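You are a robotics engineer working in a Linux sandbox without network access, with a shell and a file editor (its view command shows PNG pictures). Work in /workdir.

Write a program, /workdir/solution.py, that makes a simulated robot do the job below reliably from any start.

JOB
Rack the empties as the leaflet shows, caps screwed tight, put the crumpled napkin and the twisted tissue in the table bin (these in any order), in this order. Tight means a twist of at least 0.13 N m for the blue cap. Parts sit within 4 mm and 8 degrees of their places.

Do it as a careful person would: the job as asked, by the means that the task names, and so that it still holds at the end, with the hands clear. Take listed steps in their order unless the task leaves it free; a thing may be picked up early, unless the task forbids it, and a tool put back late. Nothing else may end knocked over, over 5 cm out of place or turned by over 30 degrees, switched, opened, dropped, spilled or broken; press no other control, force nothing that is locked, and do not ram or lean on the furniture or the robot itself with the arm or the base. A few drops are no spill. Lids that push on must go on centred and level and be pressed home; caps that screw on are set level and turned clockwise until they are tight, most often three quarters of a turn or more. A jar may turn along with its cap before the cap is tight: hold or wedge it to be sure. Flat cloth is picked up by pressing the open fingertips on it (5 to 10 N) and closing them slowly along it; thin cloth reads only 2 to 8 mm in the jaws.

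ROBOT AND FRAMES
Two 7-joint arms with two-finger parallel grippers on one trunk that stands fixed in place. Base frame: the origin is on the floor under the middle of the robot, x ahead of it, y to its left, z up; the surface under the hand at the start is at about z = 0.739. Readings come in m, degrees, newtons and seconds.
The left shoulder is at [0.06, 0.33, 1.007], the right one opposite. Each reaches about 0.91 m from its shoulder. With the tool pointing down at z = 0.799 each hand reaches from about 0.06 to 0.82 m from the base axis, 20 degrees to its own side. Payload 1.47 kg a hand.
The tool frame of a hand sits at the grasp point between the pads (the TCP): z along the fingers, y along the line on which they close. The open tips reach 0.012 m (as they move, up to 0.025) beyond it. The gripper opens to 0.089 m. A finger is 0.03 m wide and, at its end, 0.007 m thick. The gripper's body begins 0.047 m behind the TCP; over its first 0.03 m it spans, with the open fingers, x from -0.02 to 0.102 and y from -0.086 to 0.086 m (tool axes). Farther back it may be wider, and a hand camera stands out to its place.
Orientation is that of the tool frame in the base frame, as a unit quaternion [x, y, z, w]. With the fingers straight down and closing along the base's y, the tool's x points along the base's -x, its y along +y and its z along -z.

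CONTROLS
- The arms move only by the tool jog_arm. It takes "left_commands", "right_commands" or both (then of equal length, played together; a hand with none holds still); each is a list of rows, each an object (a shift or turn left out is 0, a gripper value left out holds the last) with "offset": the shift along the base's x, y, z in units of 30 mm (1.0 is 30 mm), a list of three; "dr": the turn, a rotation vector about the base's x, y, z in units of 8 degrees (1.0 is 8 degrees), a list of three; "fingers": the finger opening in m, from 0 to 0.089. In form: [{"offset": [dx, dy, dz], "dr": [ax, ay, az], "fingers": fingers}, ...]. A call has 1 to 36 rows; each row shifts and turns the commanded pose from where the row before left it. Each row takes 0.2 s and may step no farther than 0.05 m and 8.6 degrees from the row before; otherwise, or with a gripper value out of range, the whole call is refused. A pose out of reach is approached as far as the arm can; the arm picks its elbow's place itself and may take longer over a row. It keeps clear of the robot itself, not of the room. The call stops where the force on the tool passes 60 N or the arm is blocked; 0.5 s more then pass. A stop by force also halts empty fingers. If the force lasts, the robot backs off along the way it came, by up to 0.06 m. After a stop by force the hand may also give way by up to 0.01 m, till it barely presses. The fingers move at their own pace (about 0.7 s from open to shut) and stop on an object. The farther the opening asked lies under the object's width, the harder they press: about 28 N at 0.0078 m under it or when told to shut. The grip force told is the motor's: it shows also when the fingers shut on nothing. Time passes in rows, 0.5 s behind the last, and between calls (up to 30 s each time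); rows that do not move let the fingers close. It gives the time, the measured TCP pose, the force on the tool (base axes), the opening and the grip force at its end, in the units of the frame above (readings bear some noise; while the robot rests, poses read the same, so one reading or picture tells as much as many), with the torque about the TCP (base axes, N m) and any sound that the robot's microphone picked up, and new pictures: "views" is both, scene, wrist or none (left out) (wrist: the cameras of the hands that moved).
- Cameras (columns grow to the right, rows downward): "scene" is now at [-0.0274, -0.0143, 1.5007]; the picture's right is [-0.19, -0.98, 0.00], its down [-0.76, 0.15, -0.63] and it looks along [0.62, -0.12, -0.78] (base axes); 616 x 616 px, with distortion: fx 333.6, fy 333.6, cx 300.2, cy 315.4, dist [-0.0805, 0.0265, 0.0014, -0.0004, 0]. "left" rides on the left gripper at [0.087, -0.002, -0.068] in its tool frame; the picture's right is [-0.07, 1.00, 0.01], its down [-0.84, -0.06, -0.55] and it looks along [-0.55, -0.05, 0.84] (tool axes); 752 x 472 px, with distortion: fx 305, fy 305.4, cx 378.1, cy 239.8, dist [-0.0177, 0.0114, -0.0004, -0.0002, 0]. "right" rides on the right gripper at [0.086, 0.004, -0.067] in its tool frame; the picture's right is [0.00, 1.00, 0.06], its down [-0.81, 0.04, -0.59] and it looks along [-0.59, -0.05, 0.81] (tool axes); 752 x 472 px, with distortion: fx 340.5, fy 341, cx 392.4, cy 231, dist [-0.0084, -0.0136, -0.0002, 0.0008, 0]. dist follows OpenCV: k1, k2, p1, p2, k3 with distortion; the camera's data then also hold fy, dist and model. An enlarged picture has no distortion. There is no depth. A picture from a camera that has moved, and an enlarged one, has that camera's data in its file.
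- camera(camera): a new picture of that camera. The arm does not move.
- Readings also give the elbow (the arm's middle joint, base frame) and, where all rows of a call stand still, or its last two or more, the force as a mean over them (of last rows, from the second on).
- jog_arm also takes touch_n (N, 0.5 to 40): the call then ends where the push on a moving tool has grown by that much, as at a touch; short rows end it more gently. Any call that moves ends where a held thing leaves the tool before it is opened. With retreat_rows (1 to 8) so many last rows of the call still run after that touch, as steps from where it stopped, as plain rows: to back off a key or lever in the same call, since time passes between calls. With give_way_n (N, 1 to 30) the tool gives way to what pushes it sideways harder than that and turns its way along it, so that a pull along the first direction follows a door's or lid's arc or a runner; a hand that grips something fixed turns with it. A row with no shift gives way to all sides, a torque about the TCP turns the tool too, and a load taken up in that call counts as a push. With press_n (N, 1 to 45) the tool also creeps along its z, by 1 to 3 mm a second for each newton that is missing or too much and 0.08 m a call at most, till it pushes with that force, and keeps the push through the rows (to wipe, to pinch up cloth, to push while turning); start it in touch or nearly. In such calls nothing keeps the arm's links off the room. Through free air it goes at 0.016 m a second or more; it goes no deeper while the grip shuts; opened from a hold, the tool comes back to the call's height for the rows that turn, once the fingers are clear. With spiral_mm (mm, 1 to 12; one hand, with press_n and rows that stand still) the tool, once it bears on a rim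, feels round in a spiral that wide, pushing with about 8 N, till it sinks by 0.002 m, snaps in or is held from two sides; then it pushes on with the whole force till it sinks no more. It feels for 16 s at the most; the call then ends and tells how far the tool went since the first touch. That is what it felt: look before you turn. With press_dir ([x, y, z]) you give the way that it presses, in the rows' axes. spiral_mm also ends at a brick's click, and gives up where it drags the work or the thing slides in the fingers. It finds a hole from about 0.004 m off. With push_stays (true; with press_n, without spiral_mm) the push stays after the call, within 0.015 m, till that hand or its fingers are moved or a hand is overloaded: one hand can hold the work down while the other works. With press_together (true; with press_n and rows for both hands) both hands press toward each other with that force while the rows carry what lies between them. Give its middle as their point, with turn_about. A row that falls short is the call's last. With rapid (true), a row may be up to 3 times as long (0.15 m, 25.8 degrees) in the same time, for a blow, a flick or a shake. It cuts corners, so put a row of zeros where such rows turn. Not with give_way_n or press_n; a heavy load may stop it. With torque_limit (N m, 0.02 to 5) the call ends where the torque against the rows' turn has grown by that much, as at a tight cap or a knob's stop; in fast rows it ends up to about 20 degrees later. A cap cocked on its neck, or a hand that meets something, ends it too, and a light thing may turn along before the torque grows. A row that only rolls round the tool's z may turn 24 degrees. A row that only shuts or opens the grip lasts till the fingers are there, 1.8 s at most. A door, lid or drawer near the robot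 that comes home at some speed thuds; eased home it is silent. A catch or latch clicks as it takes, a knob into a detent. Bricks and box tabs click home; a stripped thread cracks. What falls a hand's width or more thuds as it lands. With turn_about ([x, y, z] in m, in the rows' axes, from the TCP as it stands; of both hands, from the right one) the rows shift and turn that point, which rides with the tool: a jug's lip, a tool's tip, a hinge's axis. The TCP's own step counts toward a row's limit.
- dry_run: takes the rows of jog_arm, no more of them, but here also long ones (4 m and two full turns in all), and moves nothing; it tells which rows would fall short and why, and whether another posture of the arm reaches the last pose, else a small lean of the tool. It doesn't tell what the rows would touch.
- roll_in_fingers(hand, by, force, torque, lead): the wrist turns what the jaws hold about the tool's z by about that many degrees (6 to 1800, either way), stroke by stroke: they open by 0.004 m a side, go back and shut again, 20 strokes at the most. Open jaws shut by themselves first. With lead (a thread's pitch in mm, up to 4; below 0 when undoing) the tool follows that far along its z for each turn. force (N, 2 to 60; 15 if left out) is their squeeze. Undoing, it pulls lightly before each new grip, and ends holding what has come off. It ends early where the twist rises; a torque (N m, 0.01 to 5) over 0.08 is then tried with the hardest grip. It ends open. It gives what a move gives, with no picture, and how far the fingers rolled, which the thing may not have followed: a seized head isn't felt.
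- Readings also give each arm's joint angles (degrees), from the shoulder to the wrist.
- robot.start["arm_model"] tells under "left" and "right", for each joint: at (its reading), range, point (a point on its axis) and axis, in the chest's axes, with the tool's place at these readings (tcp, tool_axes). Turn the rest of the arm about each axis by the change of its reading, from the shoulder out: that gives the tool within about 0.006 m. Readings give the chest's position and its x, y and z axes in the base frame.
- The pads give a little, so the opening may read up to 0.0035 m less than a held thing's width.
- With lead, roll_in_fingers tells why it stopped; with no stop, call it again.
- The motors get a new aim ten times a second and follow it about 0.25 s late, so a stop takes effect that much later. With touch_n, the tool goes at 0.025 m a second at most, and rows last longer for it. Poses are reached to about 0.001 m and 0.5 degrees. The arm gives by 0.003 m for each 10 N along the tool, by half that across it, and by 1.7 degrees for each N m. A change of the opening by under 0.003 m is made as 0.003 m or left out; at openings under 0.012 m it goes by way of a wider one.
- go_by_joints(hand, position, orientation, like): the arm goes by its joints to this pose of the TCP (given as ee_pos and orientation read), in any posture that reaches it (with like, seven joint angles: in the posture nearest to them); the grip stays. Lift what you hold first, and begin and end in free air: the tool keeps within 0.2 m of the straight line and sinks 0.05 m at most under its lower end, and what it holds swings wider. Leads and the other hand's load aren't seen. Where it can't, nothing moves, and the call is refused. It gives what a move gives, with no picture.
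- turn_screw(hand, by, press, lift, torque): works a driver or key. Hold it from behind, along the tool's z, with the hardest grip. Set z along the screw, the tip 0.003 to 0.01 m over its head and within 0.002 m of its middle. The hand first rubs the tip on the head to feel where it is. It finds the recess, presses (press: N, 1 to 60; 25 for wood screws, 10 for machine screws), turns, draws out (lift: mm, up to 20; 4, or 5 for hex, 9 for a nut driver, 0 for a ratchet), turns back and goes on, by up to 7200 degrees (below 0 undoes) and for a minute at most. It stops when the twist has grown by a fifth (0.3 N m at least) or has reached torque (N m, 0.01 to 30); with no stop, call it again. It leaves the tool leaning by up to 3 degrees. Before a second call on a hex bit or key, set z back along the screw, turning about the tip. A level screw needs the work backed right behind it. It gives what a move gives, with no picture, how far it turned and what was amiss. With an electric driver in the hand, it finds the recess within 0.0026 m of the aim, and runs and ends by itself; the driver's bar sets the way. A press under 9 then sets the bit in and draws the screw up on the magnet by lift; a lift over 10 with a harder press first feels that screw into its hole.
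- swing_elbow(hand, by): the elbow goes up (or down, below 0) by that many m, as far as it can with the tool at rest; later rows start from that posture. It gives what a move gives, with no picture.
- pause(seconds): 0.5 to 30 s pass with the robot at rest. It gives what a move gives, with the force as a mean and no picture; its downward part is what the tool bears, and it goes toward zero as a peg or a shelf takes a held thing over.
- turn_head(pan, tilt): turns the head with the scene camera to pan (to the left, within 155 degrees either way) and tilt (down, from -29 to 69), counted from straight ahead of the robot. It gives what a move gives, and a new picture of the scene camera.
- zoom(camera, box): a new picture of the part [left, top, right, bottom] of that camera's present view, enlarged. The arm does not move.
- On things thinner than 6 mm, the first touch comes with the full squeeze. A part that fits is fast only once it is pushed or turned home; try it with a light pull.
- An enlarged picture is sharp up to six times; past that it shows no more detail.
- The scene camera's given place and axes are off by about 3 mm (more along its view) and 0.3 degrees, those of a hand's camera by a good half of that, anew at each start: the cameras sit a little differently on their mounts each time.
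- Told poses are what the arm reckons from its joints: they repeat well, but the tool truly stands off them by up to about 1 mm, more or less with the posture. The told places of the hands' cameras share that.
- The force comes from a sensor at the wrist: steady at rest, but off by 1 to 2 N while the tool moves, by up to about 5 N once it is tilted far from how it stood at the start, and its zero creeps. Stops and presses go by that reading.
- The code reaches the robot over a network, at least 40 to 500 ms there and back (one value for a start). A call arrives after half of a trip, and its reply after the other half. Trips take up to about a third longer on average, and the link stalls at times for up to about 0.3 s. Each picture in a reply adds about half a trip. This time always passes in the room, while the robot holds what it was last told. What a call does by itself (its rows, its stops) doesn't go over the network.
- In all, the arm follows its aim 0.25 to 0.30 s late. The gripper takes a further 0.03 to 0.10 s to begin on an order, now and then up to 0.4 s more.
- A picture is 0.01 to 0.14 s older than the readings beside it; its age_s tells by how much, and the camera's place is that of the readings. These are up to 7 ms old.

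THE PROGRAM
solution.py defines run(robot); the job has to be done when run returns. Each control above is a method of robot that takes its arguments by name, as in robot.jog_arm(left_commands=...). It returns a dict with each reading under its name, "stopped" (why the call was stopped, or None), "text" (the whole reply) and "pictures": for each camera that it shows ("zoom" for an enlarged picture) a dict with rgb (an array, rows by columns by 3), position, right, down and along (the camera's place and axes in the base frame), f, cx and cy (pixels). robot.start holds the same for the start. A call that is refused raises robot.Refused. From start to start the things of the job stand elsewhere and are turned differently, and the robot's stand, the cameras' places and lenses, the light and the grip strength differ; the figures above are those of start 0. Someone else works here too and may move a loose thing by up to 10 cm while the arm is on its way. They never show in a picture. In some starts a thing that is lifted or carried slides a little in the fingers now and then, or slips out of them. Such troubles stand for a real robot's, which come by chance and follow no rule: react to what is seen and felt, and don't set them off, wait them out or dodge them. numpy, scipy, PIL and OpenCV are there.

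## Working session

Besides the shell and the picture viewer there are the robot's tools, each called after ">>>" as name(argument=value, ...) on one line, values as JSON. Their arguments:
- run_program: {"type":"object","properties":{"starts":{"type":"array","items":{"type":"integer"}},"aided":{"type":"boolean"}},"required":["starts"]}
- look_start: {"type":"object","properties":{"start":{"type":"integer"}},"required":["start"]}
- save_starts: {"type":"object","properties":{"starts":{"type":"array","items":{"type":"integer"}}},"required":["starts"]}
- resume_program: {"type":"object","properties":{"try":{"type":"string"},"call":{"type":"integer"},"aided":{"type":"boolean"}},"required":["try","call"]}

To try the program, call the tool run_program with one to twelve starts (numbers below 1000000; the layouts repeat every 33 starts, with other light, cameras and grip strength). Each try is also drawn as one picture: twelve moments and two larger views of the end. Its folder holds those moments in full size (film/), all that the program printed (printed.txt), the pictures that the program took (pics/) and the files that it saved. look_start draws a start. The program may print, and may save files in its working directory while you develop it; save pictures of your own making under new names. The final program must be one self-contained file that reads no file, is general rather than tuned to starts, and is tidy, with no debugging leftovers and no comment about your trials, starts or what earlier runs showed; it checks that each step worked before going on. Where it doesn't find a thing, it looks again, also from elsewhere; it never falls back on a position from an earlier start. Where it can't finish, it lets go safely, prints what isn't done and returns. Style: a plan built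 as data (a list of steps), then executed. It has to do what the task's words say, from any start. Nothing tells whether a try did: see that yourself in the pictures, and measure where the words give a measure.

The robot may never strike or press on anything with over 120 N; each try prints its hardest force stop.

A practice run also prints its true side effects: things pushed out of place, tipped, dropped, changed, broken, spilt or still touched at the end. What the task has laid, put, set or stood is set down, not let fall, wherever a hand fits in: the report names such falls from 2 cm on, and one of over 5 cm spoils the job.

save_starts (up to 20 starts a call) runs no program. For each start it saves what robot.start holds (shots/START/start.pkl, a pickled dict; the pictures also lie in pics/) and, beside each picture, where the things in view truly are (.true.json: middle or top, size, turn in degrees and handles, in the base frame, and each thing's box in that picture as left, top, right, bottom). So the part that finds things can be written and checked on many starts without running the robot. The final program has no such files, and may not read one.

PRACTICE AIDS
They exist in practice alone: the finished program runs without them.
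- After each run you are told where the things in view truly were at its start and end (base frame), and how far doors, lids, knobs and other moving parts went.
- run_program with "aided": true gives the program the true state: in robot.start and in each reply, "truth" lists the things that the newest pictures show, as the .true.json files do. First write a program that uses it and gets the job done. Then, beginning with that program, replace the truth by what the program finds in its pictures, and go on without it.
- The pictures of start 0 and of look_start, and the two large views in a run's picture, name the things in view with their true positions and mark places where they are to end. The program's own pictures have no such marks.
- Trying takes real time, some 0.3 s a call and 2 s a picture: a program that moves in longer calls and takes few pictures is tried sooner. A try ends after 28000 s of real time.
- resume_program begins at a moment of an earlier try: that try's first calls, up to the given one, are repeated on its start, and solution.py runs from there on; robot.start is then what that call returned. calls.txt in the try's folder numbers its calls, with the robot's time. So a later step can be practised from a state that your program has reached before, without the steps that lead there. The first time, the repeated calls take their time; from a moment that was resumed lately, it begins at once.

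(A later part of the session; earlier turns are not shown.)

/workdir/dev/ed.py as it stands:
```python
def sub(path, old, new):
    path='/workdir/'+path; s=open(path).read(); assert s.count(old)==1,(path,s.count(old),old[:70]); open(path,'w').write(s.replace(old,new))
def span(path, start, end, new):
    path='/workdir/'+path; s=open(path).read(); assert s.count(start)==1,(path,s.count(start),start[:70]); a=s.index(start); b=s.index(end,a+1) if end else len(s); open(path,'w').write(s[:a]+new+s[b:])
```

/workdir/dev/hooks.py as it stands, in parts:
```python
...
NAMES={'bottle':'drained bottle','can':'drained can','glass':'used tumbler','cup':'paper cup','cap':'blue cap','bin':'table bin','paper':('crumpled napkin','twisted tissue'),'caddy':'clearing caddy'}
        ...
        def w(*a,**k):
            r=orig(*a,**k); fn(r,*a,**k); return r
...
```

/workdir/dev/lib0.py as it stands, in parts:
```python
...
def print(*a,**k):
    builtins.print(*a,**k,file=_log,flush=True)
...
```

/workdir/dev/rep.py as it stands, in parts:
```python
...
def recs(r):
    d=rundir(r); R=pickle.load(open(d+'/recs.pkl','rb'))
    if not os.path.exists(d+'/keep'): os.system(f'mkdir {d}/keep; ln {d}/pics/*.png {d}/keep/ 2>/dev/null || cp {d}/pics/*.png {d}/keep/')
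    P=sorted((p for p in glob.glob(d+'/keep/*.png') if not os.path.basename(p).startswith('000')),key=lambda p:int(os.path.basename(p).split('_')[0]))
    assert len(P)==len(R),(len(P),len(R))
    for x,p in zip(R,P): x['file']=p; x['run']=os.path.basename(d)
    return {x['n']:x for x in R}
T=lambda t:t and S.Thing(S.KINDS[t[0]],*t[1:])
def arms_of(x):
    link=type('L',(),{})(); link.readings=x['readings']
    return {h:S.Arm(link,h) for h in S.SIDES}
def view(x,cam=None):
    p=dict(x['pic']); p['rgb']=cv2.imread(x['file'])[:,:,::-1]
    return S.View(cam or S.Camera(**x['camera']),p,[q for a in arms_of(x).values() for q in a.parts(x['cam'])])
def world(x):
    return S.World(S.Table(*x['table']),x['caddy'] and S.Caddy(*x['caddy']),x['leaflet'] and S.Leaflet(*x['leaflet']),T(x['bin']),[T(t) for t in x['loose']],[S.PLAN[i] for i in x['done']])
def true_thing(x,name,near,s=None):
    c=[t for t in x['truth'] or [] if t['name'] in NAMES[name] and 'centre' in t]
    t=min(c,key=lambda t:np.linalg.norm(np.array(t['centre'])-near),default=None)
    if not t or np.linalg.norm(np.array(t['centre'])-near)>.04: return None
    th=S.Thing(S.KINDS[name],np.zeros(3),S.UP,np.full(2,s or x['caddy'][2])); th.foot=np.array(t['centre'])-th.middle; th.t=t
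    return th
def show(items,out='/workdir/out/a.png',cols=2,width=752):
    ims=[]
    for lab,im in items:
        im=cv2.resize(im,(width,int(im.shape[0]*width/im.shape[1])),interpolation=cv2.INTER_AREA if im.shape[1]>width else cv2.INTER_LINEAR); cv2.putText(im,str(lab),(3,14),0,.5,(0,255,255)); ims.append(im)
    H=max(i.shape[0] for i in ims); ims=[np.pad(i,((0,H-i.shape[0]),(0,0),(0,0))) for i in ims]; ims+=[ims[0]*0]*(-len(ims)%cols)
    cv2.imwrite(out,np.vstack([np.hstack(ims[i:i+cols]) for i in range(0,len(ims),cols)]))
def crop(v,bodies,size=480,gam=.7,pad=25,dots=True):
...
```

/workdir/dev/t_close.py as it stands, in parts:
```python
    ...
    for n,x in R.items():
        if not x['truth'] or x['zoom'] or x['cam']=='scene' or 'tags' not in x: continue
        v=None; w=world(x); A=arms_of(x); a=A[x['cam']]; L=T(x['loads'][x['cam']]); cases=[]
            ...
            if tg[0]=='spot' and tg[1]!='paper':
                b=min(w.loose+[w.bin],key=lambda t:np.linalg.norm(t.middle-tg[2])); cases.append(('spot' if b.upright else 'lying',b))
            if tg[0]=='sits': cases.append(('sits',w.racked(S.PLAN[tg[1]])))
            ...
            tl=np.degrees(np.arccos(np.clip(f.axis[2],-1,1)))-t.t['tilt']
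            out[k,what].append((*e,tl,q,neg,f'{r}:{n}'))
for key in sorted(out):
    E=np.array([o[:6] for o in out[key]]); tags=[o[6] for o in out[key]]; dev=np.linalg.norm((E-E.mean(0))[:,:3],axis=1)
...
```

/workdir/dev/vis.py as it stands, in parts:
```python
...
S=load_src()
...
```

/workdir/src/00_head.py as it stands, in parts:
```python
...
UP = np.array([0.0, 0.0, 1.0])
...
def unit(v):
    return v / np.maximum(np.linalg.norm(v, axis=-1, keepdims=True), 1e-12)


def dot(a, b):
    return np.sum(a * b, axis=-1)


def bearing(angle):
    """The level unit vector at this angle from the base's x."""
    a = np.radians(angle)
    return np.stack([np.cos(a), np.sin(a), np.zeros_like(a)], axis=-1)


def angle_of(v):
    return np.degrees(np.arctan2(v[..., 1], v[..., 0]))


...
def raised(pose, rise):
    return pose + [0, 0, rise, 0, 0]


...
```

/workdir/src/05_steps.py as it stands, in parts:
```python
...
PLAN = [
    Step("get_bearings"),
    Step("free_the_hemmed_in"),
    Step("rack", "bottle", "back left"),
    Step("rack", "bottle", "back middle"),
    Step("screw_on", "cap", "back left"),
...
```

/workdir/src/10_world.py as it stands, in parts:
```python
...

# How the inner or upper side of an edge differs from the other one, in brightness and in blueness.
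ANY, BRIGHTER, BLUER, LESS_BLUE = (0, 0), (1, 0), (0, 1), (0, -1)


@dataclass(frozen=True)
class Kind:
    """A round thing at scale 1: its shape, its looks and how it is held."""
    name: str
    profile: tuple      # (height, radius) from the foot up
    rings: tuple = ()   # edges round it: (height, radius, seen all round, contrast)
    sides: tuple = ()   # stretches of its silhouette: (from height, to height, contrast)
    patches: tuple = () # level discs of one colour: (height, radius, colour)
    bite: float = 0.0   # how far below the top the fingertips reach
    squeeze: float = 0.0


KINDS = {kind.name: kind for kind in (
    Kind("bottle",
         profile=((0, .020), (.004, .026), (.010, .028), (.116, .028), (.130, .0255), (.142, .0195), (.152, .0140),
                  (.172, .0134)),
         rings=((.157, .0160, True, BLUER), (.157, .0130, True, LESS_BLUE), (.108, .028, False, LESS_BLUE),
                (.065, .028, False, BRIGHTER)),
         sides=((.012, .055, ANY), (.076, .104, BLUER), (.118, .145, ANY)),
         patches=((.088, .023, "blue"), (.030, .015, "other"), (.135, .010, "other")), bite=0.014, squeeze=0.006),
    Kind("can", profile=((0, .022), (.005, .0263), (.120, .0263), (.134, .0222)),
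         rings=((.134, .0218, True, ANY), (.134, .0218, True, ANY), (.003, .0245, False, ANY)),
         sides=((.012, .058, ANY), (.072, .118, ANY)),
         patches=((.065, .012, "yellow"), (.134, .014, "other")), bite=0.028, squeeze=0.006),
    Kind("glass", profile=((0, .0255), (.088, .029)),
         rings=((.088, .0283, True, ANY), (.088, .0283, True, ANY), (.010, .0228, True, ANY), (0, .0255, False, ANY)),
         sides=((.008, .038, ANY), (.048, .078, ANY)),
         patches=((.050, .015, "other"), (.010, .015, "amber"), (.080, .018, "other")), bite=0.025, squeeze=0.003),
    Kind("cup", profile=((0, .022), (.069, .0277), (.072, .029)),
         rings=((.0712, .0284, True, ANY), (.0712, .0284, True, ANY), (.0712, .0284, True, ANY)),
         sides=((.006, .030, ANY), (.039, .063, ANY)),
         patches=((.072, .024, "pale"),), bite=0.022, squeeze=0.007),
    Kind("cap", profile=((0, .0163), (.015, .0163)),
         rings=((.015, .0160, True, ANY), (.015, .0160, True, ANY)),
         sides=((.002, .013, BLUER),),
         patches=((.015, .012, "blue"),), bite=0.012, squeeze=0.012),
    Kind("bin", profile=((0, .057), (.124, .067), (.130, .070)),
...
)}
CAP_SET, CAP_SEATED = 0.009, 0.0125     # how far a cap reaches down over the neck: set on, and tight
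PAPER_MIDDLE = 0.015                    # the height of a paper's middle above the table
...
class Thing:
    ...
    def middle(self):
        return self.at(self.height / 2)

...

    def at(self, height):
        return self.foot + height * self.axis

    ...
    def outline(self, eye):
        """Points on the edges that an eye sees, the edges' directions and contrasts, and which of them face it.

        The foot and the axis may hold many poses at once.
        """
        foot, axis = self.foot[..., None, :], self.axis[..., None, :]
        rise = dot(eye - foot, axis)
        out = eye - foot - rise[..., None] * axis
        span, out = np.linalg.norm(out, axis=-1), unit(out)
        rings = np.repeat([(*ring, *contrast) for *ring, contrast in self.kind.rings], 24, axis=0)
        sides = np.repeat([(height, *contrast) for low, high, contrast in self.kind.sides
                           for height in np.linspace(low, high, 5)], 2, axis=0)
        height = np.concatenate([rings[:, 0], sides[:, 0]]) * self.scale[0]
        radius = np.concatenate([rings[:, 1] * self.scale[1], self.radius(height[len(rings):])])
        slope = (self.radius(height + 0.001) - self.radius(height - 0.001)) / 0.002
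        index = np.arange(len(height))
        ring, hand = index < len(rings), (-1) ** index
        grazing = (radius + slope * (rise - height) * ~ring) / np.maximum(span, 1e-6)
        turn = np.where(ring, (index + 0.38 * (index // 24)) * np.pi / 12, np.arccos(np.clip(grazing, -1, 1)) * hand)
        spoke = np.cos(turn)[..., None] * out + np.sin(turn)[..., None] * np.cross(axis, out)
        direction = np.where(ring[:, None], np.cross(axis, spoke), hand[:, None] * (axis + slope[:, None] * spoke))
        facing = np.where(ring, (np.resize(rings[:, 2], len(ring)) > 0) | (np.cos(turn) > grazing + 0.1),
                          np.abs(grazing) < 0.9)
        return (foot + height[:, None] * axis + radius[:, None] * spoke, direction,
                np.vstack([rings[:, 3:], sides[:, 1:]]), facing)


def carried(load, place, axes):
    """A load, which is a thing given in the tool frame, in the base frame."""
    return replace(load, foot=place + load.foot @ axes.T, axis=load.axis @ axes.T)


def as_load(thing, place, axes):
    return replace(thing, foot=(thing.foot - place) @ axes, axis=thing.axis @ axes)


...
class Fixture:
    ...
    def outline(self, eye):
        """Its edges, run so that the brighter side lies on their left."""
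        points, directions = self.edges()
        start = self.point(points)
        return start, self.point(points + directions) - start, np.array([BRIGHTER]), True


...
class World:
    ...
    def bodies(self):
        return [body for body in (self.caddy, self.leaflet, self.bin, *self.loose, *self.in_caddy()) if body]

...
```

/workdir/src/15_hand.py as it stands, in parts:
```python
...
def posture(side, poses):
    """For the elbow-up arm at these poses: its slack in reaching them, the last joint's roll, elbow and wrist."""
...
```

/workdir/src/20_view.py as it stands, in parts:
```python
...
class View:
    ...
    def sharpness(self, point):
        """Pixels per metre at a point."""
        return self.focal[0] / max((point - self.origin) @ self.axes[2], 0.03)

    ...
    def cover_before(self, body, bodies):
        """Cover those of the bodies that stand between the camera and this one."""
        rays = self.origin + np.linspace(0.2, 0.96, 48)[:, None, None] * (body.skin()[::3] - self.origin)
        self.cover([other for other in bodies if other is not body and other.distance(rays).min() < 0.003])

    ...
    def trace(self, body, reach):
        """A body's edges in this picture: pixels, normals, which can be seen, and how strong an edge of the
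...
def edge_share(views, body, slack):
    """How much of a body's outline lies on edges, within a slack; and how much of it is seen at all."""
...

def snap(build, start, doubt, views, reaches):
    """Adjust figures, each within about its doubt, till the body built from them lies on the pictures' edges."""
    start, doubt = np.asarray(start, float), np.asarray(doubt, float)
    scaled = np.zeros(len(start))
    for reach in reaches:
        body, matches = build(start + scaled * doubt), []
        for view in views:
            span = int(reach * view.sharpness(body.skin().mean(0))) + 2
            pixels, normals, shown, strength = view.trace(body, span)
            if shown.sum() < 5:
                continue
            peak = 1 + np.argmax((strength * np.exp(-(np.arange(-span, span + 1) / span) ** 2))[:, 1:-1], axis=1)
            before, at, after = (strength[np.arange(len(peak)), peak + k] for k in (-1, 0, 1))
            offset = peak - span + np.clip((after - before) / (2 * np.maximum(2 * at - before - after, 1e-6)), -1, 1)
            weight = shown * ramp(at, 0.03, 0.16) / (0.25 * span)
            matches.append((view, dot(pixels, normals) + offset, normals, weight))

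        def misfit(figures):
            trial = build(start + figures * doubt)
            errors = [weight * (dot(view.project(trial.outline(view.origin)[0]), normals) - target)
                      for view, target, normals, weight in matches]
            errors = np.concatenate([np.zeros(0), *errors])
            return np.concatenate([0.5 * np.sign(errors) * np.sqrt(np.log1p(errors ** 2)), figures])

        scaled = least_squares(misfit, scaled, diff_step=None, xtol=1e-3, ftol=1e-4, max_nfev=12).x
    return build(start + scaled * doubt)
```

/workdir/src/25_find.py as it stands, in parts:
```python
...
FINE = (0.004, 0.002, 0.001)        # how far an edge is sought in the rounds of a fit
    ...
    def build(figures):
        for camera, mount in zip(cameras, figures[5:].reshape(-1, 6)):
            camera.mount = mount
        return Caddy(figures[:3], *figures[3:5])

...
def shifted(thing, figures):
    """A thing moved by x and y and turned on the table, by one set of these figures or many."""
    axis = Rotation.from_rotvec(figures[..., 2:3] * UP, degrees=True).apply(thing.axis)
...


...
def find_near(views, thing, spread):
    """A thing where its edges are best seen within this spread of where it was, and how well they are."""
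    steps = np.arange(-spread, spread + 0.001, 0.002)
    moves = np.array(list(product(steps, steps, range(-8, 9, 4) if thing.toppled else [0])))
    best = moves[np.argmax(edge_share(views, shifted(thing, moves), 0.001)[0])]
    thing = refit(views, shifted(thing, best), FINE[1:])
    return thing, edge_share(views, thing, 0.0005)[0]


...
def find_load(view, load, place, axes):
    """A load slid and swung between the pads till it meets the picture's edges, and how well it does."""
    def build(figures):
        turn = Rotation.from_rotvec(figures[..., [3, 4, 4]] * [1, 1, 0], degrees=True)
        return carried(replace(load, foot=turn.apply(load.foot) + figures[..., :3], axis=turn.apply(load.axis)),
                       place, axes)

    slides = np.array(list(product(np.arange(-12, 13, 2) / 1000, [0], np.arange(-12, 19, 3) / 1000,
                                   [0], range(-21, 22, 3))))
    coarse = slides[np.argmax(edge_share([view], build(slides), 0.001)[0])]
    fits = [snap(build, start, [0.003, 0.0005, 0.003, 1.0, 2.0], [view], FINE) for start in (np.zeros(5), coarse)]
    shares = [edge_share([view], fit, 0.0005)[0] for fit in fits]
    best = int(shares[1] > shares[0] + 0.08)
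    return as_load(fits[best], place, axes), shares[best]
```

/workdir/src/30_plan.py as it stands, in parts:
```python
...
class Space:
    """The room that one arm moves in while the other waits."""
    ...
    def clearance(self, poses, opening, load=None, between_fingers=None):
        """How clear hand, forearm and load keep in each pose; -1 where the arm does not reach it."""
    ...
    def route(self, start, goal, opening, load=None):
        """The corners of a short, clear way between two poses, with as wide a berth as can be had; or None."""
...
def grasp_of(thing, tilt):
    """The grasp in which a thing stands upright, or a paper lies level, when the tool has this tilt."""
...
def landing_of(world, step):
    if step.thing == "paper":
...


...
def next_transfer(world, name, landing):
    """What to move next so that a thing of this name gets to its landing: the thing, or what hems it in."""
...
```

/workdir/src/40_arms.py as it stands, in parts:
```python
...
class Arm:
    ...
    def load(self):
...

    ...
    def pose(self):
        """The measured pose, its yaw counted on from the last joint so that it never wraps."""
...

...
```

```bash
cd /workdir/dev && python3 - <<'EOF'
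from ed import *
p='src/10_world.py'
sub(p,'''                (.065, .028, False, BRIGHTER)),''','''                (.065, .028, False, BRIGHTER), (.011, .028, False, BRIGHTER), (.001, .0215, False, BRIGHTER)),''')
sub(p,'(radius + slope * (rise - height) * ~ring)','(radius + slope * (rise - height))')
sub(p,'(.003, .0245, False, ANY)','(.006, .0263, False, ANY)')
sub(p,'''    bite: float = 0.0 ''','''    rest: tuple = ()    # when it lies: how high its middle is, and how far its top dips
    bite: float = 0.0 ''')
sub(p,'bite=0.014, squeeze=0.006','\n         rest=(.0256, 2.0), bite=0.014, squeeze=0.006')
sub(p,'bite=0.028,','\n         rest=(.0263, 0.0), bite=0.028,')
sub(p,'bite=0.025,','\n         rest=(.0272, -2.3), bite=0.025,')
sub(p,'bite=0.022,','\n         rest=(.0255, -5.5), bite=0.022,')
sub(p,'''    def at(self, height):''','''    def laid_down(self, spot, yaw):
        """The thing on its side with its middle over a spot and its top toward a bearing, or over many such."""
        rise, dip = self.kind.rest
        axis = unit(bearing(yaw) - np.tan(np.radians(dip)) * UP)
        return replace(self, foot=spot + rise * self.scale[1] * UP - axis * self.height / 2, axis=axis)

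    def at(self, height):''')
p='src/20_view.py'
sub(p,'def snap(','''def plainest(views, poses, slack):
    """The index of that one of a body's many poses for which its edges speak most."""
    share, seen = edge_share(views, poses, slack)
    return np.argmax((share - 0.3) * seen)


def snap(''')
p='src/25_find.py'
sub(p,'moves[np.argmax(edge_share(views, shifted(thing, moves), 0.001)[0])]','moves[plainest(views, shifted(thing, moves), 0.001)]')
span(p,'    slides = np.array(list(product(np.arange(-12',None,'''    slides = np.array([(*(UP @ axes * -down + [out, 0, 0]) / 1000, 0, swing)
                       for down, out, swing in product(range(-9, 40, 3), range(-8, 9, 2), range(-15, 16, 3))])
    coarse = slides[plainest([view], build(slides), 0.001)]
    fits = [snap(build, start, [0.003, 0.0005, 0.003, 1.0, 2.0], [view], FINE) for start in (np.zeros(5), coarse)]
    shares, seen = np.transpose([edge_share([view], fit, 0.0005) for fit in fits])
    best = np.argmax((shares - [0.3, 0.38]) * seen)
    return as_load(fits[best], place, axes), shares[best]


''')
sub('dev/t_close.py',"cases.append(('spot' if b.upright else 'lying',b))","cases.append(('spot',b) if b.upright else ('lying',b.laid_down(np.array([*b.middle[:2],w.level]),S.angle_of(b.axis)+180*(r=='018_start9' and n<150))))")
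EOF
cat > resid.py <<'EOF'
from rep import *
# resid.py KIND runs : mean offset (mm, + = inward/up) of each ring's edge at the true pose, by view angle
name=sys.argv[1]; K=S.KINDS[name]; rows=[]; seen=set()
for r in sys.argv[2:]:
    R=recs(r)
    for x in R.values():
        if not x['done'] or not x['truth'] or x['cam']=='scene': continue
        for t in x['truth']:
            if t['name'] not in NAMES[name] or t.get('tilt')!=0 or 'centre' not in t: continue
            key=(r,tuple(t['centre']),tuple(np.round(x['pic']['position'],2)),round(x['pic']['f'],-2))
            if key in seen: continue
            seen.add(key); th=true_thing(x,name,np.array(t['centre']))
            if name=='bin': th.scale=np.array([t['size'][2]/.13,t['size'][0]/.14]); th.foot=np.array(t['centre'])-th.height/2*S.UP
            if x['pic']['f']/np.linalg.norm(th.middle-x['pic']['position'])<1000: continue
            v=view(x); w=world(x); A=arms_of(x); held=[S.carried(T(l),*A[h].frame) for h,l in x['loads'].items() if l]
            v.cover_before(th,[b for b in w.bodies()+held if not(isinstance(b,S.Thing) and np.linalg.norm(b.middle-th.middle)<.02)])
            px,nr,sh,st=v.trace(th,5); P=th.outline(v.origin)[0]; k=np.array([v.sharpness(p) for p in P]); pk=1+np.argmax((st*np.exp(-(np.arange(-5,6)/6)**2))[:,1:-1],1); b,a,c=(st[np.arange(len(pk)),pk+j] for j in(-1,0,1))
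            off=(pk-5+np.clip((c-b)/(2*np.maximum(2*a-b-c,1e-6)),-1,1))/k*1000; ang=np.degrees(np.arccos(S.unit(v.origin-th.middle)[2])); co=S.dot(S.unit((P-th.foot)*[1,1,0]),S.unit((v.origin-th.foot)*[1,1,0]))
            nr=24*len(K.rings)
            for i in np.nonzero(sh)[0]: rows.append((i//24 if i<nr else len(K.rings)+(i-nr)//10,ang,co[i],off[i],a[i]))
E=np.array(rows)
for i,f in enumerate(K.rings+K.sides):
    o=f'{str(f):38}'
    for lo,hi in((0,35),(35,90)):
        for c0,c1 in((.6,1.1),(-.6,.6),(-1.1,-.6)):
            e=E[(E[:,0]==i)&(E[:,1]>lo)&(E[:,1]<hi)&(E[:,2]>c0)&(E[:,2]<c1)]
            o+=f' {np.median(e[e[:,4]>.06,3]):5.1f}/{np.median(e[:,4]):.2f}' if len(e)>15 else '      -    '
        o+=' |'
    print(o)
EOF
for k in bottle cap can glass cup bin; do python3 resid.py $k 017_start0 018_start0 018_start35 018_start9; done
```

```text
(0.157, 0.016, True, (0, 1))            -0.0/0.40   0.4/0.44   0.3/0.35 |      -      -1.0/0.01  -1.5/0.02 |
(0.157, 0.013, True, (0, -1))            0.2/0.44   0.1/0.37   0.8/0.57 |      -       0.8/0.04   0.9/0.06 |
(0.108, 0.028, False, (0, -1))          -0.0/0.30   0.3/0.08      -     |  -0.4/0.32      -          -     |
(0.065, 0.028, False, (1, 0))           -0.9/0.18  -0.5/0.37      -     |  -0.2/0.23  -0.0/0.19      -     |
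(0.011, 0.028, False, (1, 0))           -0.5/0.39      -          -     |      -          -          -     |
(0.001, 0.0215, False, (1, 0))              -          -          -     |      -          -          -     |
(0.012, 0.055, (0, 0))                      -      -0.1/0.67      -     |      -       0.5/0.31      -     |
(0.076, 0.104, (0, 1))                      -      -0.8/0.35      -     |      -      -0.1/0.25      -     |
(0.118, 0.145, (0, 0))                      -      -1.1/0.55  -0.6/0.35 |      -      -1.1/0.14      -     |
(0.015, 0.016, True, (0, 0))            -0.5/0.64  -0.6/0.74  -0.4/0.69 |  -0.3/0.26  -0.4/0.69  -0.6/0.71 |
(0.015, 0.016, True, (0, 0))            -0.5/0.66  -0.5/0.74  -0.4/0.71 |  -0.3/0.25  -0.3/0.72  -0.6/0.73 |
(0.002, 0.013, (0, 1))                      -      -0.8/0.68      -     |      -      -0.4/0.56      -     |
(0.134, 0.0218, True, (0, 0))           -0.7/0.61   0.1/0.51   0.3/0.62 |   0.8/0.78   0.1/0.30      -     |
(0.134, 0.0218, True, (0, 0))           -0.3/0.57  -0.1/0.55   0.3/0.68 |      -       0.1/0.41   0.6/0.36 |
(0.006, 0.0263, False, (0, 0))           1.1/0.34      -          -     |   0.4/0.51   1.4/0.29      -     |
(0.012, 0.058, (0, 0))                      -       0.3/0.18      -     |      -       0.5/0.23      -     |
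(0.072, 0.118, (0, 0))                      -       0.2/0.22      -     |      -      -0.6/0.24      -     |
(0.088, 0.0283, True, (0, 0))            0.7/0.14  -1.0/0.68  -0.7/0.55 |   2.5/0.25  -0.8/0.59  -0.1/0.41 |
(0.088, 0.0283, True, (0, 0))            0.6/0.13  -0.9/0.65  -0.8/0.55 |   2.5/0.25  -0.8/0.57  -0.1/0.42 |
(0.01, 0.0228, True, (0, 0))            -0.6/0.16  -0.9/0.13  -0.8/0.27 |   0.9/0.35  -1.7/0.21  -2.2/0.07 |
(0, 0.0255, False, (0, 0))               0.1/1.06      -          -     |   1.4/0.36   0.4/0.49      -     |
(0.008, 0.038, (0, 0))                      -      -0.1/0.97      -     |      -      -0.3/0.37      -     |
(0.048, 0.078, (0, 0))                      -       0.0/0.81      -     |      -      -0.3/0.47      -     |
(0.0712, 0.0284, True, (0, 0))           0.2/1.14  -1.6/0.52  -1.6/0.35 |      -          -          -     |
(0.0712, 0.0284, True, (0, 0))          -0.2/1.30  -1.5/0.58  -1.6/0.35 |      -          -          -     |
(0.0712, 0.0284, True, (0, 0))           0.0/1.17  -1.6/0.53  -1.5/0.32 |      -          -          -     |
(0.006, 0.03, (0, 0))                       -      -0.3/0.66      -     |      -          -          -     |
(0.039, 0.063, (0, 0))                      -       0.6/0.87      -     |      -          -          -     |
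(0.128, 0.068, True, (0, 0))            -0.1/0.34   0.7/0.45  -1.4/0.76 |  -0.7/0.44   0.7/0.45  -1.8/0.81 |
(0.128, 0.068, True, (0, 0))            -0.3/0.35   0.8/0.45  -1.4/0.70 |  -0.6/0.41   0.4/0.43  -1.9/0.81 |
(0, 0.057, False, (0, 0))               -2.2/0.52      -          -     |  -1.5/0.29  -2.6/0.36      -     |
(0.01, 0.055, (0, 0))                   -2.5/0.40  -3.0/0.40      -     |      -      -2.5/0.18      -     |
(0.07, 0.115, (0, 0))                    1.2/0.41  -0.6/0.38      -     |      -      -1.7/0.21      -     |
```

```bash
cd /workdir/dev && python3 - <<'EOF'
from ed import *
p='src/10_world.py'
span(p,'# How the inner or upper side','CAP_SET, CAP_SEATED','''# How the inner or upper side of an edge differs from the other one, in brightness and in blueness.
ANY, BRIGHTER, BLUER, LESS_BLUE = (0, 0), (1, 0), (0, 1), (0, -1)
# The part of a ring that shows.
FRONT, BACK, WHOLE = 1, -1, 0


@dataclass(frozen=True)
class Kind:
    """A round thing at scale 1: its shape, its looks and how it is held."""
    name: str
    profile: tuple          # (height, radius) from the foot up
    rings: tuple = ()       # edges round it: (height, radius, part, contrast)
    sides: tuple = ()       # stretches of its silhouette: (from height, to height, contrast)
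    patches: tuple = ()     # level discs of one colour: (height, radius, colour)
    rest: tuple = ()        # when it lies: how high its middle is, and how far its top dips
    bite: float = 0.0       # how far below the top the fingertips reach
    squeeze: float = 0.0    # how far under its width the fingers are told to close


KINDS = {kind.name: kind for kind in (
    Kind("bottle", rest=(.0256, 2.0), bite=0.014, squeeze=0.006,
         profile=((0, .020), (.003, .0255), (.007, .028), (.120, .028), (.130, .026), (.142, .0205), (.152, .0140),
                  (.172, .0134)),
         rings=((.1555, .0152, FRONT, BLUER), (.1585, .0135, FRONT, LESS_BLUE),
                (.1585, .0152, BACK, BLUER), (.1555, .0130, BACK, LESS_BLUE),
                (.108, .028, FRONT, LESS_BLUE), (.064, .028, FRONT, BRIGHTER),
                (.008, .028, FRONT, BRIGHTER), (.001, .0215, FRONT, BRIGHTER)),
         sides=((.012, .055, ANY), (.076, .104, BLUER), (.118, .145, ANY)),
         patches=((.088, .023, "blue"), (.030, .015, "other"), (.135, .010, "other"))),
    Kind("can", rest=(.0263, 0.0), bite=0.028, squeeze=0.006,
         profile=((0, .022), (.007, .0263), (.120, .0263), (.134, .0222)),
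         rings=((.134, .0218, WHOLE, ANY), (.134, .0218, WHOLE, ANY), (.008, .026, FRONT, ANY)),
         sides=((.012, .058, ANY), (.072, .118, ANY)),
         patches=((.065, .012, "yellow"), (.134, .014, "other"))),
    Kind("glass", rest=(.0272, -2.3), bite=0.025, squeeze=0.003,
         profile=((0, .0255), (.088, .029)),
         rings=((.088, .0290, WHOLE, ANY), (.088, .0290, BACK, ANY), (.088, .0275, FRONT, ANY),
                (.010, .0235, WHOLE, ANY), (0, .0255, FRONT, ANY)),
         sides=((.008, .038, ANY), (.048, .078, ANY)),
         patches=((.050, .015, "other"), (.010, .015, "amber"), (.080, .018, "other"))),
    Kind("cup", rest=(.0255, -5.5), bite=0.022, squeeze=0.007,
         profile=((0, .022), (.069, .0272), (.072, .0295)),
         rings=((.0712, .0296, WHOLE, ANY), (.0712, .0296, BACK, ANY), (.0712, .0268, FRONT, ANY),
                (0, .022, FRONT, ANY)),
         sides=((.006, .030, ANY), (.039, .063, ANY)),
         patches=((.072, .024, "pale"),)),
    Kind("cap", bite=0.012, squeeze=0.012,
         profile=((0, .0163), (.015, .0163)),
         rings=((.015, .0163, WHOLE, ANY), (.015, .0163, BACK, BLUER), (0, .0163, FRONT, BLUER)),
         sides=((.002, .013, BLUER),),
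         patches=((.015, .012, "blue"),)),
    Kind("bin",
         profile=((0, .0592), (.124, .0685), (.130, .070)),
         rings=((.128, .0695, WHOLE, ANY), (.128, .0670, WHOLE, ANY), (0, .0592, FRONT, ANY)),
         sides=((.010, .055, ANY), (.070, .115, ANY)),
         patches=((.130, .050, "dark"), (.065, .040, "dark"))),
    Kind("paper", profile=((0, .6), (.2, 1), (.8, 1), (1, .6))),
)}
''')
sub(p,'''        facing = np.where(ring, (np.resize(rings[:, 2], len(ring)) > 0) | (np.cos(turn) > grazing + 0.1),
                          np.abs(grazing) < 0.9)''','''        facing = np.where(ring, np.resize(rings[:, 2], len(ring)) * (np.cos(turn) - grazing) >= 0, np.abs(grazing) < 0.9)''')
EOF
export OMP_NUM_THREADS=1 OPENBLAS_NUM_THREADS=1; python3 t_close.py 018_start0 018_start35 018_start9 bottle > /tmp/a & python3 t_close.py 018_start0 018_start35 018_start9 cap can glass cup bin; wait; cat /tmp/a
```

```text
bin    spot  n=  4 mean [1.7 1.  1.4 0. ] sd [2.7 0.5 0.6 0. ] worst 3.5 018_start0:488 q 0.57 018_start0:488 med 0.73 neg 0.56
can    load  n=  3 mean [-0.1  0.3 -0.4 -0.4] sd [0.3 0.1 0.2 0.2] worst 0.5 018_start0:226 q 0.79 018_start0:233 med 0.81 neg 0.00
can    sits  n=  1 mean [0.5 1.4 0.1 0. ] sd [0. 0. 0. 0.] worst 0.0 018_start0:236 q 0.85 018_start0:236 med 0.85 neg 0.34
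can    spot  n=  8 mean [1.4 0.5 0.5 0. ] sd [0.7 0.2 0.3 0. ] worst 1.7 018_start0:223 q 0.83 018_start0:219 med 0.87 neg 0.41
cap    load  n= 35 mean [-0.5  0.1  0.4  1. ] sd [2.5 0.3 3.6 3.6] worst 13.5 018_start9:284 q 0.69 018_start9:291 med 0.81 neg 0.00
cap    sits  n=  4 mean [0.5 0.1 0.7 0. ] sd [0.2 0.7 0.6 0. ] worst 1.1 018_start9:421 q 0.83 018_start9:256 med 0.87 neg 0.41
cap    spot  n= 10 mean [0.2 0.  0.4 0. ] sd [0.5 0.3 0.3 0. ] worst 1.2 018_start9:265 q 0.74 018_start9:265 med 0.88 neg 0.37
cup    load  n= 10 mean [-1.7  0.1 -1.1  2. ] sd [2.4 0.5 2.7 2.3] worst 6.1 018_start0:318 q 0.72 018_start0:314 med 0.78 neg 0.00
cup    sits  n=  1 mean [ 0.1  0.3 -0.2  0. ] sd [0. 0. 0. 0.] worst 0.0 018_start0:473 q 0.85 018_start0:473 med 0.85 neg 0.25
cup    spot  n= 10 mean [-0.1  0.3 -0.3  0. ] sd [0.9 0.4 0.  0. ] worst 1.2 018_start0:341 q 0.77 018_start0:387 med 0.81 neg 0.41
glass  load  n=  6 mean [-0.4 -0.2  0.4  0.5] sd [0.4 0.3 0.4 0.5] worst 0.8 018_start0:265 q 0.55 018_start0:297 med 0.66 neg 0.00
glass  sits  n=  2 mean [-0.2 -0.6 -0.1  0. ] sd [0.2 0.8 0.  0. ] worst 0.8 018_start0:274 q 0.71 018_start0:300 med 0.74 neg 0.40
glass  spot  n=  5 mean [-0.2  0.2 -0.2  0. ] sd [0.5 0.8 0.  0. ] worst 1.4 018_start0:280 q 0.73 018_start0:285 med 0.78 neg 0.32
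bottle load  n= 37 mean [-0.4  0.2 -1.2  0. ] sd [1.1 0.7 2.4 0.5] worst 5.6 018_start35:141 q 0.50 018_start35:250 med 0.62 neg 0.00
bottle loadL n= 55 mean [-1.6  0.1  0.1  0.3] sd [1.1 0.4 1.2 0.8] worst 7.8 018_start35:270 q 0.33 018_start9:179 med 0.47 neg 0.00
bottle lying n= 14 mean [4.9 0.1 1.  0. ] sd [11.2  1.2  0.5  0. ] worst 35.9 018_start9:123 q 0.24 018_start9:98 med 0.47 neg 0.42
bottle neck  n= 10 mean [0.5 0.5 0.9 0. ] sd [0.5 0.8 0.4 0. ] worst 2.4 018_start9:218 q 0.53 018_start9:271 med 0.61 neg 0.00
bottle sits  n=  5 mean [0.4 0.2 0.7 0. ] sd [0.4 0.9 0.4 0. ] worst 1.5 018_start9:203 q 0.61 018_start35:253 med 0.66 neg 0.24
bottle spot  n= 18 mean [0.4 0.2 0.6 0. ] sd [0.5 0.5 0.4 0. ] worst 1.5 018_start9:59 q 0.72 018_start35:117 med 0.75 neg 0.29
```

```bash
cd /workdir/dev && cat >> t_close.py <<'EOF'
EOF
python3 - <<'EOF'
from ed import *
sub('dev/t_close.py',"            out[k,what].append(","            if f'{r}:{n}' in os.environ.get('SHOW','').split(): items.append((f'{r}:{n} {what} {q:.2f}',crop(v,[f],480)))\n            out[k,what].append(")
sub('dev/t_close.py',"for key in sorted(out):","if items: show(items,cols=4,width=480)\nfor key in sorted(out):")
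sub('dev/t_close.py',"rng=np","items=[]; rng=np")
sub('dev/t_close.py',"        if not x['truth'] or x['zoom']","        if os.environ.get('SHOW') and f'{r}:{n}' not in os.environ['SHOW'].split(): continue\n        if not x['truth'] or x['zoom']")
EOF
V=1 SHOW="018_start9:123 018_start9:98 018_start9:179 018_start9:162 018_start9:284 018_start9:218 018_start0:318 018_start0:488" python3 t_close.py 018_start0 018_start9 | grep "^    "
```

```text
     018_start0:488 [-1.4 -1.1  0.8  0. ] [0.61 0.49]
     018_start9:179 [ 2.5 -0.9  0.2 -0.3] [0.33 0.  ]
     018_start9:98 [ 3.1 -2.4  1.3  0. ] [0.22 0.27]
     018_start9:123 [40.7  1.5  1.3  0. ] [0.27 0.31]
     018_start9:162 [ 1.  -0.9  1.3  0. ] [0.53 0.41]
     018_start9:218 [1.7 2.5 1.2 0. ] [0.66 0.  ]
     018_start9:284 [0.5 0.  1.2 0. ] [0.55 0.  ]
     018_start9:218 [-2.4 -0.2 -0.8  1.1] [0.72 0.  ]
     018_start9:284 [ -8.3   0.5 -10.6  12.9] [0.7 0. ]
     018_start0:318 [ 3.1 -0.3  2.8  6.2] [0.78 0.  ]
```

View /workdir/out/a.png

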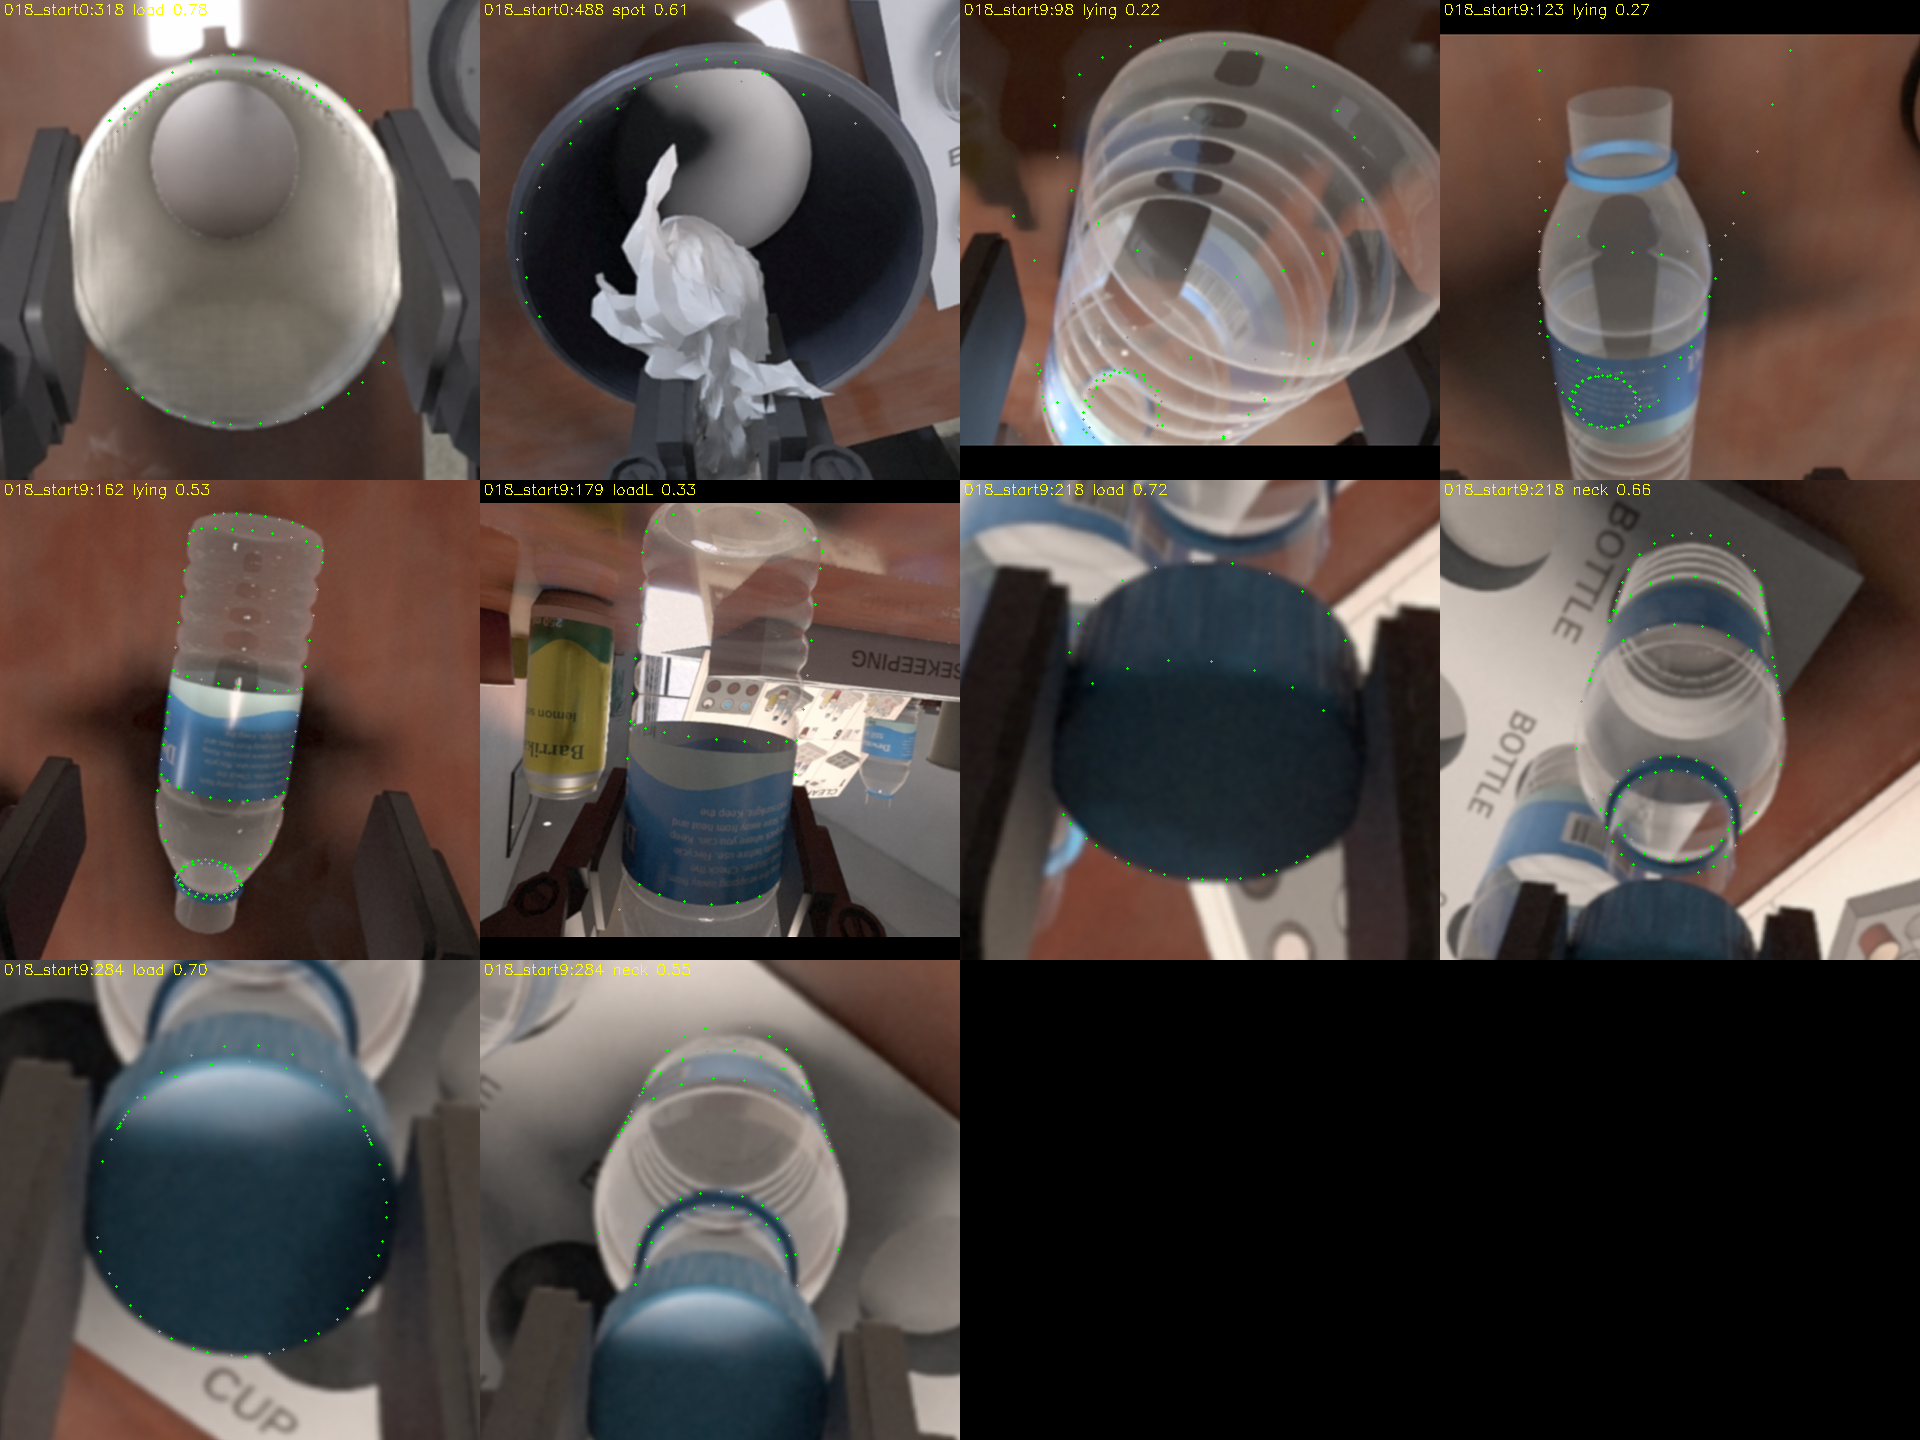

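```bash
cd /workdir
python3 - <<'EOF'
import json,glob,collections
c=collections.Counter()
for g in glob.glob('/workdir/shots/*/pics/*scene*.true.json'):
    for t in json.load(open(g))['things']: c[t['name'],t.get('tilt')]+=1
print(len(glob.glob('/workdir/shots/*')),sorted(c.items(),key=str))
EOF
cd dev; python3 - <<'EOF'
from rep import *
R=recs('018_start0'); x=R[314]; w=world(x); a=arms_of(x)['left']; L=T(x['loads']['left'])
sp=S.Space(w,'left'); g=S.grasp_of(replace(L,foot=np.zeros(3),axis=S.UP),32.); ld=S.landing_of(w,S.PLAN[9]); p,m=ld.pose(sp,g); print(a.pose,p,m)
goal=S.raised(p,ld.rise); print(S.posture('left',np.array([a.pose,goal]))[0],sp.clearance(np.array([a.pose,goal]),a.opening,L))
print(sp.route(a.pose,goal,a.opening,L),sp.route(a.pose,goal,g.width,L))
x=R[300]; w=world(x); w.done.append(S.PLAN[8]); t=S.next_transfer(w,'cup',ld); sp=S.Space(w,'left',t.thing); p,m=ld.pose(sp,t.grasp); r=sp.route(S.raised(t.pick,t.grasp.rise),S.raised(p,.06),t.grasp.width,t.grasp.load); print(p,m,r,S.posture('left',r)[0],sp.clearance(r,.058,L))
EOF
```

```text
20 [(('blue cap', 0), 40), (('clearing caddy', 0), 18), (('crumpled napkin', None), 20), (('drained bottle', 0), 20), (('drained bottle', 92), 20), (('drained can', 0), 20), (('leaflet', 0), 1), (('paper cup', 0), 20), (('table bin', 0), 16), (('table bin', None), 2), (('twisted tissue', None), 20), (('used tumbler', 0), 40)]
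[ 0.8141  0.3037  0.867  -0.409  32.0472] [  0.6097  -0.2472   0.8171 -60.      32.    ] -1.9330813155055062
[0.0167 0.0248] [0.03   0.0189]
None None
[  0.6097  -0.2472   0.8171 -60.      32.    ] -1.9330813154838324 [[  0.786    0.1217   0.9994  -2.007   32.    ]
 [  0.4738  -0.1045   0.9994 -46.3973  32.    ]
 [  0.6097  -0.2472   0.9294 -60.      32.    ]
 [  0.6097  -0.2472   0.8771 -60.      32.    ]] [0.0446 0.029  0.0192 0.0248] [0.03   0.03   0.03   0.0168]
```

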